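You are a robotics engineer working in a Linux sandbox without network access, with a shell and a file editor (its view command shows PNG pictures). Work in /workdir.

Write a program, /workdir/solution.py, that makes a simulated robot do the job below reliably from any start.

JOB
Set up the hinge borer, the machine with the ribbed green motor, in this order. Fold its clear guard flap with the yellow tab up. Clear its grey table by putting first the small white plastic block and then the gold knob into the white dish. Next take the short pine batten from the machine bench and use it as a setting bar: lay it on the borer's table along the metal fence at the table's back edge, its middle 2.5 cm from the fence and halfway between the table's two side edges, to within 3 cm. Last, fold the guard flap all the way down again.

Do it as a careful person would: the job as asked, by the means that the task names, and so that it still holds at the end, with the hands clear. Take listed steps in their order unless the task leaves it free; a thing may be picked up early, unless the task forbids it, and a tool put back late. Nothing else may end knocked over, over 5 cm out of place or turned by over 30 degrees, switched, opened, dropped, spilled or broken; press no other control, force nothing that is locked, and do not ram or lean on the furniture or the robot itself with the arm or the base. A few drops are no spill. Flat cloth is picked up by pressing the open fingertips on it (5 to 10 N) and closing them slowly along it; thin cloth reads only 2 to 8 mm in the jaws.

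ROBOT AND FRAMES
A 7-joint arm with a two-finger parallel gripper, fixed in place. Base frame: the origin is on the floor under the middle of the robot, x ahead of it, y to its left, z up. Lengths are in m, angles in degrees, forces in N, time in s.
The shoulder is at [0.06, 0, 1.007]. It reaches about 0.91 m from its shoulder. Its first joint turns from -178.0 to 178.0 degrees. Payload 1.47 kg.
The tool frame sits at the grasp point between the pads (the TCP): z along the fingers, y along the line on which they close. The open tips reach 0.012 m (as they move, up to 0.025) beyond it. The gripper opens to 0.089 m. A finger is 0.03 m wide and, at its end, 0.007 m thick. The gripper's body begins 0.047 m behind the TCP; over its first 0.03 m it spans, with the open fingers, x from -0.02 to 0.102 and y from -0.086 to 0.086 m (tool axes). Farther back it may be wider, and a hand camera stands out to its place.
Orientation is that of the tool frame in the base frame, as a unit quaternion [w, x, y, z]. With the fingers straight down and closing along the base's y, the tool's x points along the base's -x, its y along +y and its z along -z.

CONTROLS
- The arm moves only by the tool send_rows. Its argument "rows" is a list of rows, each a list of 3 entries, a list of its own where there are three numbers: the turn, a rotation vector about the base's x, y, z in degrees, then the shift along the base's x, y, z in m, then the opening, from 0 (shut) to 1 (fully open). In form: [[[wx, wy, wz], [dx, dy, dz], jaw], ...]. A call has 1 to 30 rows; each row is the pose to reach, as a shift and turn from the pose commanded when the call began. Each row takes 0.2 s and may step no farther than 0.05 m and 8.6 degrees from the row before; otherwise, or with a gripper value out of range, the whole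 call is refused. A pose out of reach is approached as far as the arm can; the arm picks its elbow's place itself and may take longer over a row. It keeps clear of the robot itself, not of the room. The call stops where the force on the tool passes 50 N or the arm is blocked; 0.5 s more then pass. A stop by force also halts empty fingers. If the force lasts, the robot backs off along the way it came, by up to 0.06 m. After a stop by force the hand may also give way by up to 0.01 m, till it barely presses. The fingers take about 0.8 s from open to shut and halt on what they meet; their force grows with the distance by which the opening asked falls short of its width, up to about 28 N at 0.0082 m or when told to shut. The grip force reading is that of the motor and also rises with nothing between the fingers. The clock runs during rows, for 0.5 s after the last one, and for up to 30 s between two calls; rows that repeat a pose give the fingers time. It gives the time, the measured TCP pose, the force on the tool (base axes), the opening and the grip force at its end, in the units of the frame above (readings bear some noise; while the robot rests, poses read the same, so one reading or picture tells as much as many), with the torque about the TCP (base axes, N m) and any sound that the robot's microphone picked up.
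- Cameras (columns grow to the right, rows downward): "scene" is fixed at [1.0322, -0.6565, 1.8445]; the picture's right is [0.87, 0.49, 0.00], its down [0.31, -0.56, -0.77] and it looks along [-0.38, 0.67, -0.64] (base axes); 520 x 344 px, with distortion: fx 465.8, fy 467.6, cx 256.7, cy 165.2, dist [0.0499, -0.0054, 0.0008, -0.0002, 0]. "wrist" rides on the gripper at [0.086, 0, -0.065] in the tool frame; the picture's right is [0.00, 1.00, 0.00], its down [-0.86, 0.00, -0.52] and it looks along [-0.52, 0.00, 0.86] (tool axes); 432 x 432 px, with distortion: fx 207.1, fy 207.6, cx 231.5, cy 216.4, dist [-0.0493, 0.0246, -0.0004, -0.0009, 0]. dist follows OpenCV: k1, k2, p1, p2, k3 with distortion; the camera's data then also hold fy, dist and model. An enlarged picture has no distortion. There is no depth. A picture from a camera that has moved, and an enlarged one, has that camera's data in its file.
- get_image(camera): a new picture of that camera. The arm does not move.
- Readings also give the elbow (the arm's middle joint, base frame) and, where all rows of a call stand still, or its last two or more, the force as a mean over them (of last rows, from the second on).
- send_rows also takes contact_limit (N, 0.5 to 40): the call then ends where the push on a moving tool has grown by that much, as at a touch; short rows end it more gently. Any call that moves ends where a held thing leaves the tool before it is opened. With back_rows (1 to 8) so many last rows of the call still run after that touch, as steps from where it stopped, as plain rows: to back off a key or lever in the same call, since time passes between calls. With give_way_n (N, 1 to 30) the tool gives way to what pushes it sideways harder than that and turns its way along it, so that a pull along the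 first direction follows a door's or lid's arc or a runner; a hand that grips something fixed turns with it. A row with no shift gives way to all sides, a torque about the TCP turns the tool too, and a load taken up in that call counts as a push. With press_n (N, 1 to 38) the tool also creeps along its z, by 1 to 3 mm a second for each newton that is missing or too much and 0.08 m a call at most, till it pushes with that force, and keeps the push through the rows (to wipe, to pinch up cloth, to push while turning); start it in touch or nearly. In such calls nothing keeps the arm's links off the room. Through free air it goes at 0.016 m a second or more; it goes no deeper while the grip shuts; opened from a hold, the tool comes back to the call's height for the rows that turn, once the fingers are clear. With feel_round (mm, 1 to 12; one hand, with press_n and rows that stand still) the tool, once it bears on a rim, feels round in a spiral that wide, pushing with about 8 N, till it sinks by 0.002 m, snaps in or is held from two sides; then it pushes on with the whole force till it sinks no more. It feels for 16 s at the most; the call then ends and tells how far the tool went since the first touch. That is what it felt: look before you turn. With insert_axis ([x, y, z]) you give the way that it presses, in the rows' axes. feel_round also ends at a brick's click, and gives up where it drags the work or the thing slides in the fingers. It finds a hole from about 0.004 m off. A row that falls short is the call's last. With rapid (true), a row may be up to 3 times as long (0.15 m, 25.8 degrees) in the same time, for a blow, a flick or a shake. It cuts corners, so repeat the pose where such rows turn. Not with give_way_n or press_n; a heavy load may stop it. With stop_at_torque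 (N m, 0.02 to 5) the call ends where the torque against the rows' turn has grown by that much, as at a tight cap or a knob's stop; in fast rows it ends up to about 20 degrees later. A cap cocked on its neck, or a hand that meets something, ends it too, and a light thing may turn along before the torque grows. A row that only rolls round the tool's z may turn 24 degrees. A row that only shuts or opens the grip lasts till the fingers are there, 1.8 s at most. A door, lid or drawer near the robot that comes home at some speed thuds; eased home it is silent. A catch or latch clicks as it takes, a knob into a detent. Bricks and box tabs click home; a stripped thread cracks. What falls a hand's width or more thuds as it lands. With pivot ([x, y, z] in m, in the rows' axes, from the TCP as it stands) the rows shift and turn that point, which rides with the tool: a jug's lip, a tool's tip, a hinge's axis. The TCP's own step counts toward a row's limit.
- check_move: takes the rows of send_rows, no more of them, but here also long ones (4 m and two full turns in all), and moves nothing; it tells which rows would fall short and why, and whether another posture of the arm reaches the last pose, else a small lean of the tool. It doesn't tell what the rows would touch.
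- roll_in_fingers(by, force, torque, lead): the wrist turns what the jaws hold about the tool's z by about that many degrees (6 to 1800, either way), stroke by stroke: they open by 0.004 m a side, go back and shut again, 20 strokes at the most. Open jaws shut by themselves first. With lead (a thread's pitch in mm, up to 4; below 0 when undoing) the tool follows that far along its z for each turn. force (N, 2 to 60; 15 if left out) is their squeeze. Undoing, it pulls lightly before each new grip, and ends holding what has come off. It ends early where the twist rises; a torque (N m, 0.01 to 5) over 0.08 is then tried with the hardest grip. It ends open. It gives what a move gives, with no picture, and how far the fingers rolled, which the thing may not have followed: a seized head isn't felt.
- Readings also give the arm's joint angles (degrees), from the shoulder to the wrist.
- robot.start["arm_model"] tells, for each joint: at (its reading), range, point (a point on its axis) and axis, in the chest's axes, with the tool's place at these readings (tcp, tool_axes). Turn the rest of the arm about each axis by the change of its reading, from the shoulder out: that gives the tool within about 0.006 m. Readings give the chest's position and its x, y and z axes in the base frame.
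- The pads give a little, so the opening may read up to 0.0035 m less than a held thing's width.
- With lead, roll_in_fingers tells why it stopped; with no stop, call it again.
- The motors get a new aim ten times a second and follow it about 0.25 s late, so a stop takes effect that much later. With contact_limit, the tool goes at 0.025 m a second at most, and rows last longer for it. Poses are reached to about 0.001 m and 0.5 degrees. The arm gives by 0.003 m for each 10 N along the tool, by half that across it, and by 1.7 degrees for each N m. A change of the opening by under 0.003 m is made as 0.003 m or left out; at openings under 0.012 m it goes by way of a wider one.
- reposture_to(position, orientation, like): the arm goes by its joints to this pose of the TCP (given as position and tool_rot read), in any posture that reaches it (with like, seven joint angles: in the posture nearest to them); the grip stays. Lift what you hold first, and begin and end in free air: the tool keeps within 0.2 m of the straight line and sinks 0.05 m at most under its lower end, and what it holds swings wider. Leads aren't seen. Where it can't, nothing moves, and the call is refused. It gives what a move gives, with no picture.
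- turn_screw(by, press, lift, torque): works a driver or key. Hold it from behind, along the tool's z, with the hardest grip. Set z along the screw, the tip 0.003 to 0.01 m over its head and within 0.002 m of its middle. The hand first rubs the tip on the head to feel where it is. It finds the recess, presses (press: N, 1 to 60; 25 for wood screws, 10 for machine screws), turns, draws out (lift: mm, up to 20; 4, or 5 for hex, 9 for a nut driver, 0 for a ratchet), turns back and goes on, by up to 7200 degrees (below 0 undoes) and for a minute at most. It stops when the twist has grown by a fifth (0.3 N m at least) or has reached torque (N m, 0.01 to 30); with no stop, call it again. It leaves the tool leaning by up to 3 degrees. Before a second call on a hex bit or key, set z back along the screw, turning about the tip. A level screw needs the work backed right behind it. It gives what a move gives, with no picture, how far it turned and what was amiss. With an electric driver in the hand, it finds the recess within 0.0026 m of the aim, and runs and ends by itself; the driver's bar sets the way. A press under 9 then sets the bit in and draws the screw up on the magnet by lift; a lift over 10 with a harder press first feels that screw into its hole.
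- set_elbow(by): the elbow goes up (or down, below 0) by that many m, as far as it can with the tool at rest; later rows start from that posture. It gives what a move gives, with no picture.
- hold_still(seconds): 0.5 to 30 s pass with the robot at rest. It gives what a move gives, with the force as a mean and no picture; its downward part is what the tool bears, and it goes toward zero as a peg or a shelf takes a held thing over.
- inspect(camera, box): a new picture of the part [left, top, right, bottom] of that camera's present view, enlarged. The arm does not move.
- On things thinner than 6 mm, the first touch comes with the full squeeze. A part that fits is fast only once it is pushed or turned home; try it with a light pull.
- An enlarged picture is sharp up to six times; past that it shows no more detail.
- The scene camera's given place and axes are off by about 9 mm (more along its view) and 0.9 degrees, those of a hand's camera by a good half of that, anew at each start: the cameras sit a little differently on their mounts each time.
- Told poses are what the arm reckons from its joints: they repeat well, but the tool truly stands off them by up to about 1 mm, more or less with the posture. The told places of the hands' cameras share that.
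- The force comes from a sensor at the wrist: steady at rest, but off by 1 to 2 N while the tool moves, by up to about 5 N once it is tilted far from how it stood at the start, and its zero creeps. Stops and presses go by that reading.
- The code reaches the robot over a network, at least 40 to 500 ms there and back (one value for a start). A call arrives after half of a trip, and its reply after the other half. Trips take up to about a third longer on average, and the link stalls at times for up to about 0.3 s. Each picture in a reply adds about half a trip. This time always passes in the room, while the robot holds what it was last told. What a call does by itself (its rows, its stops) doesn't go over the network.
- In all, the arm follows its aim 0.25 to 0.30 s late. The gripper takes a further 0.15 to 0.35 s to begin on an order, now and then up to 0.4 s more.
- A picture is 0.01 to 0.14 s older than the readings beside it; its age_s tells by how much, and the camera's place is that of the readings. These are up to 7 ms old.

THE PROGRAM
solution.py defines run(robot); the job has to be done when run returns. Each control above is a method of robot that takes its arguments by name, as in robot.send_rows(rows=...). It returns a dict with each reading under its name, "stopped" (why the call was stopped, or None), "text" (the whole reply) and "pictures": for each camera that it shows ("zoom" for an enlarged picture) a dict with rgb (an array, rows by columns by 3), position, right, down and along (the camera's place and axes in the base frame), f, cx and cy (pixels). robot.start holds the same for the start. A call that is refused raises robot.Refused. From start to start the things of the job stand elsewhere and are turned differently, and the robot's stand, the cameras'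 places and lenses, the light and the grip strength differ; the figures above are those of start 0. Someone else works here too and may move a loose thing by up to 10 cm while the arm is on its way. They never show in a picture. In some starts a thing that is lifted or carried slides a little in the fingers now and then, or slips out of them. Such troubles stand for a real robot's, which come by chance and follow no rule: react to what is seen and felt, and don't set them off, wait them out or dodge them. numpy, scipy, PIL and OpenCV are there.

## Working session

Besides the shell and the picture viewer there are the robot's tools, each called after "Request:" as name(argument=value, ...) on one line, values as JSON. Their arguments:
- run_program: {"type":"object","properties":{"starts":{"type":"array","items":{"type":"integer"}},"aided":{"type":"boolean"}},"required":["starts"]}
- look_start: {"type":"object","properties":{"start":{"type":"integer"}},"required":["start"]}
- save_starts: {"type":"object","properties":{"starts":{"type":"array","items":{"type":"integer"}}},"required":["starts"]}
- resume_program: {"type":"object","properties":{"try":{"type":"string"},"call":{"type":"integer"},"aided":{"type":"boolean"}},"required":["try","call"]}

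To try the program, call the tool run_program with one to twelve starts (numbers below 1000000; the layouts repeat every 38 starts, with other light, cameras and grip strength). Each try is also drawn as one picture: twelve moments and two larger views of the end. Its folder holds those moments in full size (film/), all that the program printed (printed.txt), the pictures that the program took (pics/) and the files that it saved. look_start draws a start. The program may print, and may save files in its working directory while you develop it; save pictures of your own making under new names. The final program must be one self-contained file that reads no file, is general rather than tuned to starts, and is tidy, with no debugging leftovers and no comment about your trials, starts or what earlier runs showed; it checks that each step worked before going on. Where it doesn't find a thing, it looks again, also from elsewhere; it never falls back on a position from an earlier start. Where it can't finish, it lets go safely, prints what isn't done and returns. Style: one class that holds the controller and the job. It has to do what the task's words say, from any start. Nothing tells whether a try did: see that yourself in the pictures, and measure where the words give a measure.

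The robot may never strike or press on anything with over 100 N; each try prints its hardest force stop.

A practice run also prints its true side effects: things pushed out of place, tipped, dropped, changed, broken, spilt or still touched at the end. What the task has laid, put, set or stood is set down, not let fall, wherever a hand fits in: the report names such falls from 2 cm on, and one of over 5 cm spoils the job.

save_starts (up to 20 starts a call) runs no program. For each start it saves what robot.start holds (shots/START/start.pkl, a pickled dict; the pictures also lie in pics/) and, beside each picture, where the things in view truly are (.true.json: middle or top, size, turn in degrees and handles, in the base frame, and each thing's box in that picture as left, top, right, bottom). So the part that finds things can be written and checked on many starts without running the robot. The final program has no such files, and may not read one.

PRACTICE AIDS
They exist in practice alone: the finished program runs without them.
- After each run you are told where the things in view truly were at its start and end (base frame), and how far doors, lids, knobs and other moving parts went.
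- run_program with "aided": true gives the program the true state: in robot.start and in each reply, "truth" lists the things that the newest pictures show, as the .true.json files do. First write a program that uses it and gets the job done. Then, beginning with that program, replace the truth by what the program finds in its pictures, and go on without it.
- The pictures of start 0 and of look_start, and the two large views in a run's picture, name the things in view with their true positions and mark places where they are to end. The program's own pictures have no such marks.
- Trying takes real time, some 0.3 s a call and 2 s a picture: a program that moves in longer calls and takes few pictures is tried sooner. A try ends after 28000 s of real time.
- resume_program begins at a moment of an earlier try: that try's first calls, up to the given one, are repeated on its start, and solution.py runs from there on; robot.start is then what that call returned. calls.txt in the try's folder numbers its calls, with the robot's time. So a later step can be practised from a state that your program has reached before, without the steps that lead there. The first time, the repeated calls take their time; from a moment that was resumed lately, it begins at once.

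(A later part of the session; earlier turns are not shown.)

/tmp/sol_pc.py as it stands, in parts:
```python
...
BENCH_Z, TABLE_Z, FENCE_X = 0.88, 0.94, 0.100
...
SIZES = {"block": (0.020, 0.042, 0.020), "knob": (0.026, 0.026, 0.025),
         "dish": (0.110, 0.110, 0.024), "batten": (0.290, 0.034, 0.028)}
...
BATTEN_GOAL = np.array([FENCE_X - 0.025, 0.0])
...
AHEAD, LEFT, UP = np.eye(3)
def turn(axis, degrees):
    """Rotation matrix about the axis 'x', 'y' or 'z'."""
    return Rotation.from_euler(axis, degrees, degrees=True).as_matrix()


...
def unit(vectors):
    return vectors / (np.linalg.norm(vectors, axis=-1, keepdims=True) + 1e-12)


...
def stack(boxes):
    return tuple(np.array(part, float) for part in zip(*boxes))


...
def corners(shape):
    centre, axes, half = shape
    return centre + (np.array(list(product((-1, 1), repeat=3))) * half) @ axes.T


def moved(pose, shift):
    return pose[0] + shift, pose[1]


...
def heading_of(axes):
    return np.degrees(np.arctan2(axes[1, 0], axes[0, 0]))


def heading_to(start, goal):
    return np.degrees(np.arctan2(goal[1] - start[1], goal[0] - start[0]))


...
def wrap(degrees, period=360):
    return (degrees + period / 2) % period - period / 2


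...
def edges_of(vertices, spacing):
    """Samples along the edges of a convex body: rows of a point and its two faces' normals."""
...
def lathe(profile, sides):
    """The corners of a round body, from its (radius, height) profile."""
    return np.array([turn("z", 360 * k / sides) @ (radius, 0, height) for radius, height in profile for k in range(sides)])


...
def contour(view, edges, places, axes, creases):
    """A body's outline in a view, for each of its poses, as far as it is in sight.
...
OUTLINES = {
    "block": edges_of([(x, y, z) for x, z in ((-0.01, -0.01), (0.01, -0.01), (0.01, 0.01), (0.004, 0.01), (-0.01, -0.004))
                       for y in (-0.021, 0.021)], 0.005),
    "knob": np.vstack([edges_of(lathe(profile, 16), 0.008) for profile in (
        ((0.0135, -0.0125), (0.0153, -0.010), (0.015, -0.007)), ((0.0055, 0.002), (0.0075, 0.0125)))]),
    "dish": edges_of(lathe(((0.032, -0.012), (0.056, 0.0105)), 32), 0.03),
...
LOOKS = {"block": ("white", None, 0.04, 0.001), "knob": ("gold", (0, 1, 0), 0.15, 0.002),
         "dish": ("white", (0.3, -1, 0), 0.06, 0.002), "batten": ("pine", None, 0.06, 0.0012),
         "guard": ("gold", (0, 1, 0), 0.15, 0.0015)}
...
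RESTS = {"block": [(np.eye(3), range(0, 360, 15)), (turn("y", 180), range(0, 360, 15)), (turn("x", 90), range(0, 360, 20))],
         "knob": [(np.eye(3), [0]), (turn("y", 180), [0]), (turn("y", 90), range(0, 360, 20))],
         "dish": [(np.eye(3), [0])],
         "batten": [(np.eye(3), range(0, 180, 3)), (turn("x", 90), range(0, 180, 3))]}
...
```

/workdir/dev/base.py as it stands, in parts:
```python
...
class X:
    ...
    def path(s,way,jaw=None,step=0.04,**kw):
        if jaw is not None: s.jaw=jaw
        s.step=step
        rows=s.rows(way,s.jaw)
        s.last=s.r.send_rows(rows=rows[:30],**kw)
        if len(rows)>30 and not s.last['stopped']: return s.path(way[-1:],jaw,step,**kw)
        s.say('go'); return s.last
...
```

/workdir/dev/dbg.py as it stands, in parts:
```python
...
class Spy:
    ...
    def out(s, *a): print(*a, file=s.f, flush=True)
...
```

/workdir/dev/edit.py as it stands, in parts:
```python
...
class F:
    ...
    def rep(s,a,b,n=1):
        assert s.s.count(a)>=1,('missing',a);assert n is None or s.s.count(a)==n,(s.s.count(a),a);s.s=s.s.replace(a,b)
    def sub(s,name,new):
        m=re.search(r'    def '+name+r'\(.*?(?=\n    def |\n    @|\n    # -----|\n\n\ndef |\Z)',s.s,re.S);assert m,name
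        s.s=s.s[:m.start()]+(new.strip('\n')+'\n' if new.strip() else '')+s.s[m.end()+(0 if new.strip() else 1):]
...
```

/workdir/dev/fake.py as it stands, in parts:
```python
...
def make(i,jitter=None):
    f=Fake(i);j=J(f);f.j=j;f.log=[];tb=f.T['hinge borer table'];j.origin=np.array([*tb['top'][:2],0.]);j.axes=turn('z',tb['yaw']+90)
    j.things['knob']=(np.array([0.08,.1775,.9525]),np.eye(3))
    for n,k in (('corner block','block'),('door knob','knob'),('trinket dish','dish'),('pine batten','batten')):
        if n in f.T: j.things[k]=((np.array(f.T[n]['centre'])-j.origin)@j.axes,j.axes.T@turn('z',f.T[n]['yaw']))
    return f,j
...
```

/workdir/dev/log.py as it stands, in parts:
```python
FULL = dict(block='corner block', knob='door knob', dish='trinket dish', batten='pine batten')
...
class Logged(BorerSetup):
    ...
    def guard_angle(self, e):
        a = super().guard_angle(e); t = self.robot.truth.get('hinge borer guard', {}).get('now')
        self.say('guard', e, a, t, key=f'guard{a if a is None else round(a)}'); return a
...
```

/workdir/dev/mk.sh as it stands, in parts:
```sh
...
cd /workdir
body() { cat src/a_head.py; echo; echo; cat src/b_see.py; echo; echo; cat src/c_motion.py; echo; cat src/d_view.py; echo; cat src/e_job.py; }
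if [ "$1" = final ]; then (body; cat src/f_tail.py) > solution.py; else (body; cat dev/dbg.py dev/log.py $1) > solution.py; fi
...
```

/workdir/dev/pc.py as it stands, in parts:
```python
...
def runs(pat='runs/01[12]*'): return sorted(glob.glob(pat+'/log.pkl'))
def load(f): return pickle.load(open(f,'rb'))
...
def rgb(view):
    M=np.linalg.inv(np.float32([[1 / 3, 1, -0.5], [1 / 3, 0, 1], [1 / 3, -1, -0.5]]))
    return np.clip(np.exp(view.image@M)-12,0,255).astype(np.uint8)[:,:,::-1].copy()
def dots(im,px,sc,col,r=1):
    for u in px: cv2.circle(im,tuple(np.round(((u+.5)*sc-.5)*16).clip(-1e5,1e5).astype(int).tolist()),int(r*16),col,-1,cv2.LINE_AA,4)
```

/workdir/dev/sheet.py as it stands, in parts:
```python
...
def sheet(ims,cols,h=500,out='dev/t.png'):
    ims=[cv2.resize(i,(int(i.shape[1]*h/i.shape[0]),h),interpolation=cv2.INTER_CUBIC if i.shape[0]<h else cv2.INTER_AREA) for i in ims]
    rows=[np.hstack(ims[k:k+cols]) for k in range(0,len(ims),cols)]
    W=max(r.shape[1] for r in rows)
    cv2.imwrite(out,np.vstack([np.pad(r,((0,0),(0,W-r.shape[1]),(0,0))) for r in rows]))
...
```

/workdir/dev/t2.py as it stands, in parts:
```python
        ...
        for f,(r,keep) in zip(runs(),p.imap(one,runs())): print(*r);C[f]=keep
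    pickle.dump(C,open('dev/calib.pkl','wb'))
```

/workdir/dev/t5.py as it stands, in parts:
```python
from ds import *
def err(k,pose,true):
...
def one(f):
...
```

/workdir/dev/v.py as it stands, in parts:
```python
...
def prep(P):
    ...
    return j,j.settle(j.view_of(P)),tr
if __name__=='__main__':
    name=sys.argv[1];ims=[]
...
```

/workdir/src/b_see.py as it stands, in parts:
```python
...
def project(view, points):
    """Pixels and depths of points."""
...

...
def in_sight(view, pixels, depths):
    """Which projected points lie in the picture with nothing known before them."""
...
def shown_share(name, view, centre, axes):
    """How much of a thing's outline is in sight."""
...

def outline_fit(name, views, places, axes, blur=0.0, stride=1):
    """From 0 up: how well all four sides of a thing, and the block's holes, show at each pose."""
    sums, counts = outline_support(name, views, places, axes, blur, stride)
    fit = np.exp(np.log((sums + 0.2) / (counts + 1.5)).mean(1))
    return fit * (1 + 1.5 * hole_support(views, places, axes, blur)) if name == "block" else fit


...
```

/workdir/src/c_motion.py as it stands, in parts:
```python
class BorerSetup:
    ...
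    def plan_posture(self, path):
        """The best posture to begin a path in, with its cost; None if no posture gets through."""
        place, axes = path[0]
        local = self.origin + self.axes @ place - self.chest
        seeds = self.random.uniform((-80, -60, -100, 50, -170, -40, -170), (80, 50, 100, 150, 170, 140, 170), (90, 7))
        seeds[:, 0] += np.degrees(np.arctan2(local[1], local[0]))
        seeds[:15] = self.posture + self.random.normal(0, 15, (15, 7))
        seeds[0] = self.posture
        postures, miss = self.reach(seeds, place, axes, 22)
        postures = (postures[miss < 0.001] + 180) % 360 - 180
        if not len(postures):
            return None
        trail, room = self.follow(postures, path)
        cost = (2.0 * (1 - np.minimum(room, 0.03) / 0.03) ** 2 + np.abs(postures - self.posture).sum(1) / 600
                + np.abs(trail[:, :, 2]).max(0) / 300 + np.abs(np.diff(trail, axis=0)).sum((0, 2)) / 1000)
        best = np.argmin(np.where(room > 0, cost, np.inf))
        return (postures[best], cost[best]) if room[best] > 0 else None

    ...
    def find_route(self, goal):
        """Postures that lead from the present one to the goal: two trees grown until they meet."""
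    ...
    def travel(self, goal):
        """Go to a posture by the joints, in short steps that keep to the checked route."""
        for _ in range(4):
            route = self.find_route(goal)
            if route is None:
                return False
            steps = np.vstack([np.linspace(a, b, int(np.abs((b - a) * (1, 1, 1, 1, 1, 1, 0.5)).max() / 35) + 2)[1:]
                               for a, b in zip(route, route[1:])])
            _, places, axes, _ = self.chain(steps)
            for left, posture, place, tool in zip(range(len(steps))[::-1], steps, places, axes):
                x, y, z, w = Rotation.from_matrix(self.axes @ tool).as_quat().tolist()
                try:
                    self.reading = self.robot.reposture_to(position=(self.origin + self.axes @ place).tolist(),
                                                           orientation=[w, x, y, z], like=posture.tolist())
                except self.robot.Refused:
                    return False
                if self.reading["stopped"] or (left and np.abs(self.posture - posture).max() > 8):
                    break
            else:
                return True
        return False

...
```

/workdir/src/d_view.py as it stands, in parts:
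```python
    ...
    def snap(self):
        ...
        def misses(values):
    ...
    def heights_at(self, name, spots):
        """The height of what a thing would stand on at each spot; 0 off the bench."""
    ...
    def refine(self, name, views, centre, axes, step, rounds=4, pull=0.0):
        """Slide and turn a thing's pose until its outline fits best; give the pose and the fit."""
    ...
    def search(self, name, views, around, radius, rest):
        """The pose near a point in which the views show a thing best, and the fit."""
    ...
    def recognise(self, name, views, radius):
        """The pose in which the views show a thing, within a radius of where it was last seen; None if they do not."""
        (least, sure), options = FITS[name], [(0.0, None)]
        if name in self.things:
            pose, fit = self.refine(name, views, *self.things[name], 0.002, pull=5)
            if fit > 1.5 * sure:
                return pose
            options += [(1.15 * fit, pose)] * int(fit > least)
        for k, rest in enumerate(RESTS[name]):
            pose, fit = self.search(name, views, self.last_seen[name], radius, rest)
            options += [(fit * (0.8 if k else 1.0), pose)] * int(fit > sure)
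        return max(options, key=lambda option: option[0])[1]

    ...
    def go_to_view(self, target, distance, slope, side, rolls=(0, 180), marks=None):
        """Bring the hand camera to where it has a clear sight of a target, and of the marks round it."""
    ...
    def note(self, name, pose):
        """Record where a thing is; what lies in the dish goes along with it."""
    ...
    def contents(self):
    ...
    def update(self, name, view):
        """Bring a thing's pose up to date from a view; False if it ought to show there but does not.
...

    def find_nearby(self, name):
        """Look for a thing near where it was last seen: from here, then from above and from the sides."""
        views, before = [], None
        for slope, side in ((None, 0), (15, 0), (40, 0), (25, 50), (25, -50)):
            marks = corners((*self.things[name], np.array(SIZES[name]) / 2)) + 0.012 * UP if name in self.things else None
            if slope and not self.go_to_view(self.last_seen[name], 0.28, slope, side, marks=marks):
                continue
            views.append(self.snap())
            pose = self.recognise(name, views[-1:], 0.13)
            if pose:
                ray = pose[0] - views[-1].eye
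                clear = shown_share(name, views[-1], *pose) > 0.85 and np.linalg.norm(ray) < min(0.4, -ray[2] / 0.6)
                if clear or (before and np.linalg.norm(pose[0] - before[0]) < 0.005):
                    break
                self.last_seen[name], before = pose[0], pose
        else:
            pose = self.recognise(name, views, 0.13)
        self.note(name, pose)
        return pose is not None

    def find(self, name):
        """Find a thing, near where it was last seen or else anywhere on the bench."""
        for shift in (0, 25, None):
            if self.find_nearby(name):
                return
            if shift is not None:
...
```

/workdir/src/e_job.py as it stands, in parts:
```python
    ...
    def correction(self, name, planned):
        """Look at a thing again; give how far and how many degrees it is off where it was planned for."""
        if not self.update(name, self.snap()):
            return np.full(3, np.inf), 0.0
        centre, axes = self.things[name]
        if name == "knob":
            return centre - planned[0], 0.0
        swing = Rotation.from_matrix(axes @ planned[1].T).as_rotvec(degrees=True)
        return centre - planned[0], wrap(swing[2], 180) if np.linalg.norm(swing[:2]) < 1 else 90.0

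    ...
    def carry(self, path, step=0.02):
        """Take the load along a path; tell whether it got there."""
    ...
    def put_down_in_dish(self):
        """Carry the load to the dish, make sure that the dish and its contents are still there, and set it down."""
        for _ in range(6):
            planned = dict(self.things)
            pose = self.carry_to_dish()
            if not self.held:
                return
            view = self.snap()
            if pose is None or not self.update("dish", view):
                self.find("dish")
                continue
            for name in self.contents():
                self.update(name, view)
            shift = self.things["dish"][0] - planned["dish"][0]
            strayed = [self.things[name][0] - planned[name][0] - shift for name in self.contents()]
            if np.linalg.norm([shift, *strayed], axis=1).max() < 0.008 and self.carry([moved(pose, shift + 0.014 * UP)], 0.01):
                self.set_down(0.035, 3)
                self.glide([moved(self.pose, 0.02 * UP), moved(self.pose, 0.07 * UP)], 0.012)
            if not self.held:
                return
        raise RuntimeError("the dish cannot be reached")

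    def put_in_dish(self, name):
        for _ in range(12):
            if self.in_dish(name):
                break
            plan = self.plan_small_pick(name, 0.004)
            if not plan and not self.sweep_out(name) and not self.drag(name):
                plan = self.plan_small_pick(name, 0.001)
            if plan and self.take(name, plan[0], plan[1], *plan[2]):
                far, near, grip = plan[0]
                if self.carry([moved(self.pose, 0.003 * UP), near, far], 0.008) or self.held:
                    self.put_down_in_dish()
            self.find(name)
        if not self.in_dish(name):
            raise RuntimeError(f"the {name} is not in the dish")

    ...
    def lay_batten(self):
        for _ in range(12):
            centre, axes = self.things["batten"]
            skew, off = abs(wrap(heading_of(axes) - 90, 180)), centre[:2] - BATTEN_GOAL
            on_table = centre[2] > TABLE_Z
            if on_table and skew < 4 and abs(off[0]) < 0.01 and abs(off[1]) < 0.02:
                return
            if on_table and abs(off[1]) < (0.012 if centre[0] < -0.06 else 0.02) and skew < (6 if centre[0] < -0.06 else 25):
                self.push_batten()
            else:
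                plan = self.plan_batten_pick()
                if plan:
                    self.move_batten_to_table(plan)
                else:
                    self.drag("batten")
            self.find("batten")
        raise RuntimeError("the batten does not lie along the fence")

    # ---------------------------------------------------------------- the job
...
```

View /workdir/runs/013_start42/film.png

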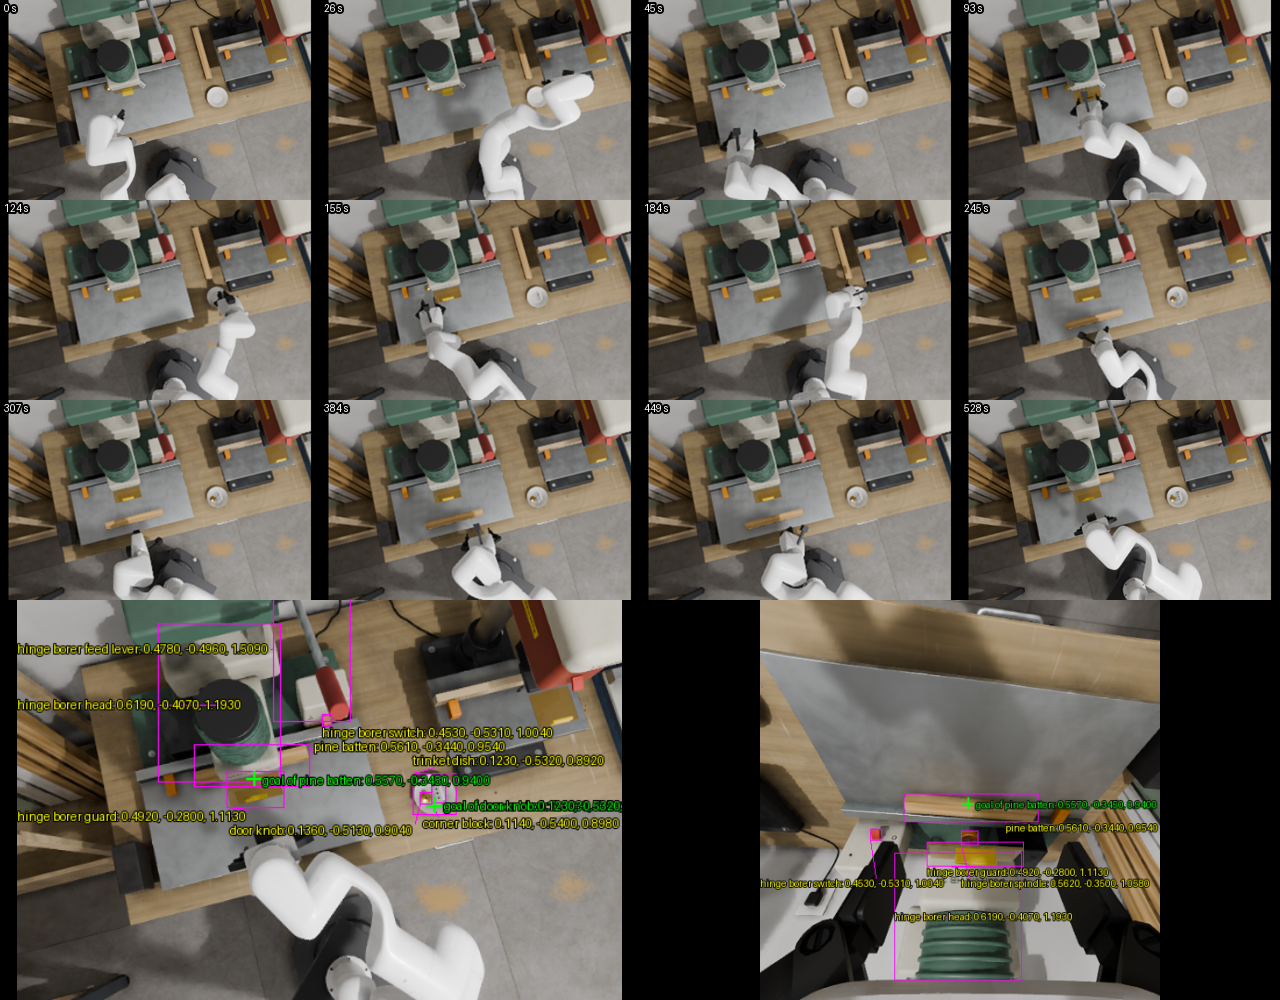

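```bash
cd /workdir && export OMP_NUM_THREADS=1 OPENBLAS_NUM_THREADS=1 && cat > /tmp/e.py <<'EOF'
import sys;sys.path.insert(0,'dev')
from edit import F
with F('src/b_see.py') as f:
    f.rep('''def outline_fit(name, views, places, axes, blur=0.0, stride=1):
    """From 0 up: how well all four sides of a thing, and the block's holes, show at each pose."""''',
'''def outline_fit(name, views, places, axes, blur=0.0, stride=1, unseen=0.133):
    """From 0 up: how well all four sides of a thing, and the block's holes, show at each pose.

    A side that is out of sight counts as `unseen`.
    """''')
    f.rep("(sums + 0.2) / (counts + 1.5)","(sums + 1.5 * unseen) / (counts + 1.5)")
with F('src/c_motion.py') as f:
    f.rep('''        seeds[:, 0] += np.degrees(np.arctan2(local[1], local[0]))
''','''        seeds[:, 0] += bearing
''')
    f.rep('''        local = self.origin + self.axes @ place - self.chest
''','''        bearing = heading_to(self.chest, self.origin + self.axes @ place)
''')
    f.rep('''        postures = (postures[miss < 0.001] + 180) % 360 - 180
''','''        postures = wrap(postures[(miss < 0.001) & (np.abs(wrap(postures[:, 0] - bearing)) < 100)])
''')
    f.rep("np.abs(postures - self.posture).sum(1) / 600","np.abs(postures - self.posture).sum(1) / 450")
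    f.rep('''        for _ in range(4):
            route = self.find_route(goal)''','''        for pace in (35, 30, 20, 12):
            route = self.find_route(goal)''')
    f.rep(".max() / 35) + 2)",".max() / pace) + 2)")
    f.rep('''                except self.robot.Refused:
                    return False''','''                except self.robot.Refused:
                    break''')
with F('src/d_view.py') as f:
    f.rep('''        if name in self.things:
            pose, fit = self.refine(name, views, *self.things[name], 0.002, pull=5)
            if fit > 1.5 * sure:
''','''        if name in self.things and any(shown_share(name, view, *self.things[name]) >= 0.3 for view in views):
            pose, fit = self.refine(name, views, *self.things[name], 0.002, pull=5)
            if outline_fit(name, views, *stack([pose]), unseen=0.5)[0] > 1.4 * sure:
''')
    f.sub('update','''
    def confirm(self, name, view):
        """Correct a thing's pose a little from a view; False if it ought to show there but does not.

        A slanting view tells little along its line of sight, and a part of the batten little along its length.
        A thing that was found unmoved after one miss is trusted to be there at the next.
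        """
        centre, axes = self.things[name]
        share = shown_share(name, view, centre, axes)
        if share < (0.3 if name == "batten" else 0.5):
            return True
        pose = self.recognise(name, [view], 0.12)
        if pose is None or np.linalg.norm(pose[0] - centre) > 0.012:
            self.misses[name] += 1
            return self.misses[name] > 1
        blind = axes[:, 0] * (share < 0.9) if name == "batten" else unit(centre - view.eye) * (1, 1, 0)
        self.note(name, moved(pose, -blind * (blind @ (pose[0] - centre))))
        return True
''')
    f.sub('find_nearby','''
    def find_nearby(self, name):
        """Look for a thing near where it was last seen: from here, then from above and from the sides."""
        views, before = [], None
        for slope, side in ((None, 0), (15, 0), (40, 0), (25, 50), (25, -50)):
            marks = corners((*self.things[name], np.array(SIZES[name]) / 2)) + 0.012 * UP if name in self.things else None
            if slope and not self.go_to_view(self.last_seen[name], 0.28, slope, side, marks=marks):
                continue
            view = self.snap()
            ray = self.last_seen[name] - view.eye
            steep = np.linalg.norm(ray) < min(0.4, -ray[2] / 0.6)
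            if not slope and not (steep and in_sight(view, *project(view, self.last_seen[name]))):
                continue
            views.append(view)
            pose = self.recognise(name, [view], 0.13)
            share = shown_share(name, view, *pose) if pose else 0.0
            if (share > 0.85 and steep) or (share > 0.6 and before and np.linalg.norm(pose[0] - before[0]) < 0.005):
                break
            if share > 0.6:
                self.last_seen[name], before = pose[0], pose
        else:
            pose = self.recognise(name, views, 0.13)
        self.note(name, pose)
        return pose is not None
''')
with F('src/e_job.py') as f:
    f.rep("self.update(name, self.snap())","self.confirm(name, self.snap())")
    f.rep('''            if pose is None or not self.update("dish", view):
                self.find("dish")
                continue
            for name in self.contents():
                self.update(name, view)
            shift = self.things["dish"][0] - planned["dish"][0]
            strayed = [self.things[name][0] - planned[name][0] - shift for name in self.contents()]
            if np.linalg.norm([shift, *strayed], axis=1).max() < 0.008 and self.carry([moved(pose, shift + 0.014 * UP)], 0.01):
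''','''            missed = [name for name in ("dish", *self.contents()) if not pose or not self.confirm(name, view)]
            for name in missed:
                self.find(name)
            shift = self.things["dish"][0] - planned[0]
            if not missed and self.carry([moved(pose, shift + 0.014 * UP)], 0.01):
''')
    f.rep("planned = dict(self.things)",'planned = self.things["dish"]')
    f.rep('''        for _ in range(12):
            centre, axes = self.things["batten"]
            skew, off = abs(wrap(heading_of(axes) - 90, 180)), centre[:2] - BATTEN_GOAL
            on_table = centre[2] > TABLE_Z
            if on_table and skew < 4 and abs(off[0]) < 0.01 and abs(off[1]) < 0.02:
                return
''','''        for tries_left in range(12, -1, -1):
            centre, axes = self.things["batten"]
            skew, off = abs(wrap(heading_of(axes) - 90, 180)), centre[:2] - BATTEN_GOAL
            on_table = centre[2] > TABLE_Z
            if on_table and skew < 4 and abs(off[0]) < 0.01 and abs(off[1]) < 0.02:
                return
            if not tries_left:
                raise RuntimeError("the batten does not lie along the fence")
''')
    f.rep('''            self.find("batten")
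        raise RuntimeError("the batten does not lie along the fence")
''','''            self.find("batten")
''')
EOF
python3 /tmp/e.py
cat > dev/t8.py <<'EOF'
"""recognise from one view with right and displaced priors"""
from v import *
from t5 import err
C=load('dev/calib.pkl')
def one(f):
    rng=np.random.default_rng(0);out=[];L=load(f)
    for i,P in enumerate(L):
        if P['cam']!='wrist' or P['n']==0 or not P['truth']: continue
        if f in C: P['o'],P['Rm'],P['mount']=C[f]
        else: P['o'],P['Rm'],P['mount']=L[-1]['o'],L[-1]['Rm'],L[-1]['mount']
        if len(L)>26 and i>22 and i%4: continue
        j,v,tr=prep(P);T={t['name']:t for t in P['truth']}
        for k,pose in tr.items():
            if FULL[k] not in T or abs(T[FULL[k]]['tilt'])>5 or (j.held and j.held[0]==k): continue
            ray=pose[0]-v.eye;sh=shown_share(k,v,*pose)
            if sh<(.3 if k=='batten' else .5) or np.linalg.norm(ray)>min(.36,-ray[2]/.35): continue
            if rng.random()>(.35 if k in('batten','dish') else .6): continue
            for mode in('same','moved'):
                j.things=dict(tr)
                for t in range(50):
                    c=pose[0]+(turn('z',rng.uniform(0,360))[:,0]*rng.uniform(.03,.1) if mode=='moved' else np.r_[rng.normal(0,.0015,2),0])
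                    h,al=j.heights_at(k,np.array([c,pose[0]]))
                    if al[0] and abs(h[0]-h[1])<.012: break
                else: continue
                j.things[k]=(c,turn('z',rng.uniform(-20,20)*(mode=='moved'))@pose[1]);j.last_seen[k]=c
                p=j.recognise(k,[v],.13)
                out.append(dict(r=f[5:-8],n=P['n'],k=k,mode=mode,sh=sh,steep=-unit(ray)[2],e=None if p is None else np.linalg.norm(p[0]-pose[0])*1e3,up=None if p is None else p[1][2,2],z=pose[0][2]))
    return out
if __name__=='__main__':
    from multiprocessing import Pool
    with Pool(2) as p: R=sum(p.map(one,runs(sys.argv[1]),1),[])
    for k in FULL:
        for mode in('same','moved'):
            S=[x for x in R if x['k']==k and x['mode']==mode]
            bad=[f"{x['r'][2:].replace('_start','/')}:{x['n']} s{x['sh']:.1f} v{x['steep']:.1f} "+('none' if x['e'] is None else f"e{x['e']:.0f} u{x['up']:.0f}") for x in S if (x['e'] is None or x['e']>7 or x['up']<.9) and (mode=='same' or (x['sh']>.85 and x['steep']>.6))]
            print(k,mode,len(S),'bad',len(bad),'; '.join(bad)[:700])
EOF
time python3 dev/t8.py 'runs/01[123]*'
```

```text
block same 73 bad 1 1/22:20 s1.0 v1.0 none
block moved 73 bad 7 1/22:20 s1.0 v1.0 none; 1/22:234 s1.0 v0.7 e30 u1; 2/39:11 s1.0 v0.9 none; 2/50:6 s1.0 v0.7 none; 2/55:30 s1.0 v0.9 none; 3/47:41 s1.0 v0.8 none; 3/60:13 s1.0 v0.9 none
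knob same 58 bad 3 1/29:66 s1.0 v0.8 e14 u1; 1/8:56 s0.8 v0.9 e12 u1; 1/8:72 s1.0 v0.9 e15 u1
knob moved 58 bad 3 1/29:66 s1.0 v0.8 e14 u1; 1/5:68 s1.0 v0.9 none; 1/8:72 s1.0 v0.9 e15 u1
dish same 19 bad 0 
dish moved 19 bad 0 
batten same 27 bad 0 
batten moved 27 bad 1 3/60:86 s1.0 v0.9 e16 u1
real	1m27.650s
user	2m42.266s
sys	0m4.102s
```

```bash
cd /workdir && export OMP_NUM_THREADS=1 OPENBLAS_NUM_THREADS=1 && cat > dev/c.py <<'EOF'
"""c.py NAME:RUN:n ... : crops with the true (green) and best searched (magenta) outline"""
from v import *
C=load('dev/calib.pkl');ims=[]
for a in sys.argv[1:]:
    name,r,n=a.split(':');f=glob.glob(f"runs/0*{r.replace('/','_start')}/log.pkl")[0];L=load(f);P=[P for P in L if P['n']==int(n)][0]
    P['o'],P['Rm'],P['mount']=C[f] if f in C else (L[-1]['o'],L[-1]['Rm'],L[-1]['mount'])
    j,v,tr=prep(P);j.things=dict(tr);t,ft=j.refine(name,[v],*tr[name],.002,pull=5)
    R=[j.search(name,[v],tr[name][0],.1,rest) for rest in RESTS[name]];pose,fit=max(R,key=lambda x:x[1])
    px,d=project(v,tr[name][0]);h=max(SIZES[name])*1.1*207/d;size=300;sc=size/2/h
    M=np.array([[sc,0,-(px[0]-h)*sc],[0,sc,-(px[1]-h)*sc]]);im=cv2.warpAffine(rgb(v),M,(size,size),flags=cv2.INTER_CUBIC)
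    for p,col in((t,(0,255,0)),(pose,(255,0,255))):
        if p: dots(im,(contour(v,OUTLINES[name],p[0][None],p[1][None],name in('block','batten'))[3]-px+h)*sc,1,col,1.3)
    cv2.putText(im,f"{r}:{n} {ft:.2f} | "+' '.join('%.2f'%x[1] for x in R),(2,14),0,.45,(0,0,255),1);ims.append(im)
sheet(ims,min(5,len(ims)),300)
EOF
python3 dev/c.py block:11/22:20 block:11/22:234 block:12/39:11 block:12/50:6 block:12/55:30 block:13/47:41 block:13/60:13 knob:11/29:66 knob:11/8:56 knob:11/8:72 knob:11/5:68 batten:13/60:86
```

```text
(no output)
```

View /workdir/dev/t.png

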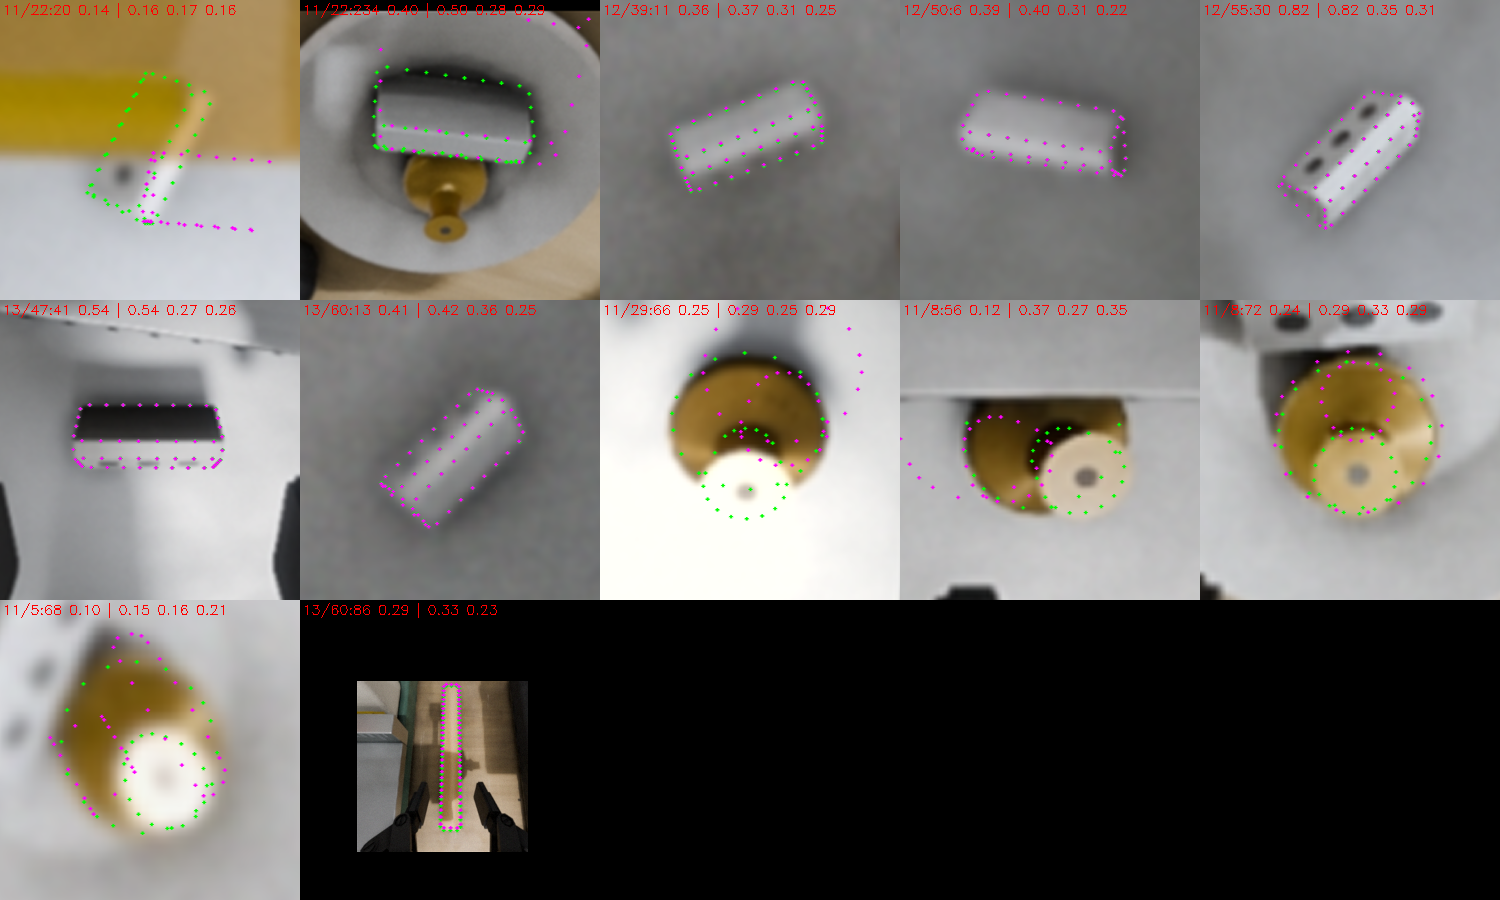

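```bash
cd /workdir && export OMP_NUM_THREADS=1 OPENBLAS_NUM_THREADS=1 && cat > dev/t9.py <<'EOF'
from v import *
C=load('dev/calib.pkl');D=[]
for f in runs('runs/01[123]*'):
    L=load(f)
    for i,P in enumerate(L):
        if P['cam']!='wrist' or P['n']==0 or not P['truth'] or (len(L)>26 and i>22 and i%4): continue
        P['o'],P['Rm'],P['mount']=C[f] if f in C else (L[-1]['o'],L[-1]['Rm'],L[-1]['mount'])
        T={t['name']:t for t in P['truth']}
        if 'hinge borer guard' in T: P['guard']=T['hinge borer guard']['now']
        if 'door knob' not in T or abs(T['door knob']['tilt'])>5 or (P['held'] and P['held'][0]=='knob'): continue
        j,v,tr=prep(P);ray=tr['knob'][0]-v.eye
        if shown_share('knob',v,*tr['knob'])<.6 or np.linalg.norm(ray)>min(.38,-ray[2]/.35): continue
        j.things=tr;D.append((f[7:-8].replace('_start','/')+f":{P['n']}",j,v,tr['knob']))
def ev(spec):
    cap,stem,n1,n2,soft,faint=spec
    OUTLINES['knob']=np.vstack([edges_of(lathe(p,n),.008) for p,n in((cap,n1),(stem,n2)) if n]);LOOKS['knob']=('gold',(0,1,0),faint,soft)
    R=[]
    for tag,j,v,tr in D:
        p,ft=j.refine('knob',[v],*tr,.002,pull=5);e=np.linalg.norm(p[0]-tr[0])*1e3
        S=[j.search('knob',[v],tr[0],.13,rest) for rest in RESTS['knob']]
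        es=np.linalg.norm(S[0][0][0]-tr[0])*1e3 if S[0][0] else 99
        far=tr[0]+(0,.16,0) if tr[0][1]<0.05 else tr[0]-(0,.16,0)
        fa=max(j.search('knob',[v],far,.125,rest)[1] for rest in RESTS['knob'])
        R.append((ft,e,es,max(S[1][1],S[2][1])/max(S[0][1],.01),fa))
    R=np.array(R)
    return f"{spec[2:]} fit{np.percentile(R[:,0],[0,5,50])} err{np.percentile(R[:,1],[50,90,100]).round(1)} search>6mm {(R[:,2]>6).sum()} otherrest{np.percentile(R[:,3],[50,90,100])} false{np.percentile(R[:,4],[50,90,100])}"
cap=((0.0135,-0.0125),(0.0153,-0.010),(0.015,-0.007));cap2=((0.0148,-0.0095),(0.0148,-0.0065));stem=((0.0055,0.002),(0.0075,0.0125))
if __name__=='__main__':
    from multiprocessing import Pool
    print(len(D))
    with Pool(2) as p:
        for r in p.imap(ev,[(cap,stem,16,16,.002,.15),(cap,stem,32,8,.002,.15),(cap,stem,32,0,.002,.15),(cap2,stem,32,8,.002,.15),(cap2,stem,32,0,.002,.15),(cap2,stem,32,8,.0015,.15)]): print(r,flush=True)
EOF
time python3 dev/t9.py
```

```text
106
(16, 16, 0.002, 0.15) fit[0.1  0.22 0.43] err[1.3 2.5 6.6] search>6mm 9 otherrest[0.85 1.09 1.49] false[0.   0.18 0.37]
(32, 8, 0.002, 0.15) fit[0.13 0.24 0.42] err[1.2 2.5 5.9] search>6mm 5 otherrest[0.85 1.04 2.19] false[0.   0.18 0.46]
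(32, 0, 0.002, 0.15) fit[0.16 0.27 0.45] err[1.3 2.4 5.9] search>6mm 0 otherrest[0.97 1.32 1.76] false[0.   0.21 0.51]
(32, 8, 0.002, 0.15) fit[0.15 0.25 0.42] err[1.  2.3 3.5] search>6mm 3 otherrest[0.91 1.22 2.44] false[0.   0.21 0.51]
(32, 0, 0.002, 0.15) fit[0.19 0.27 0.45] err[1.3 2.3 3.8] search>6mm 0 otherrest[1.02 1.31 1.79] false[0.   0.23 0.57]
(32, 8, 0.0015, 0.15) fit[0.11 0.22 0.34] err[1.1 2.4 4. ] search>6mm 3 otherrest[0.85 1.22 2.6 ] false[0.   0.17 0.51]
real	1m27.165s
user	2m21.199s
sys	0m1.738s
```

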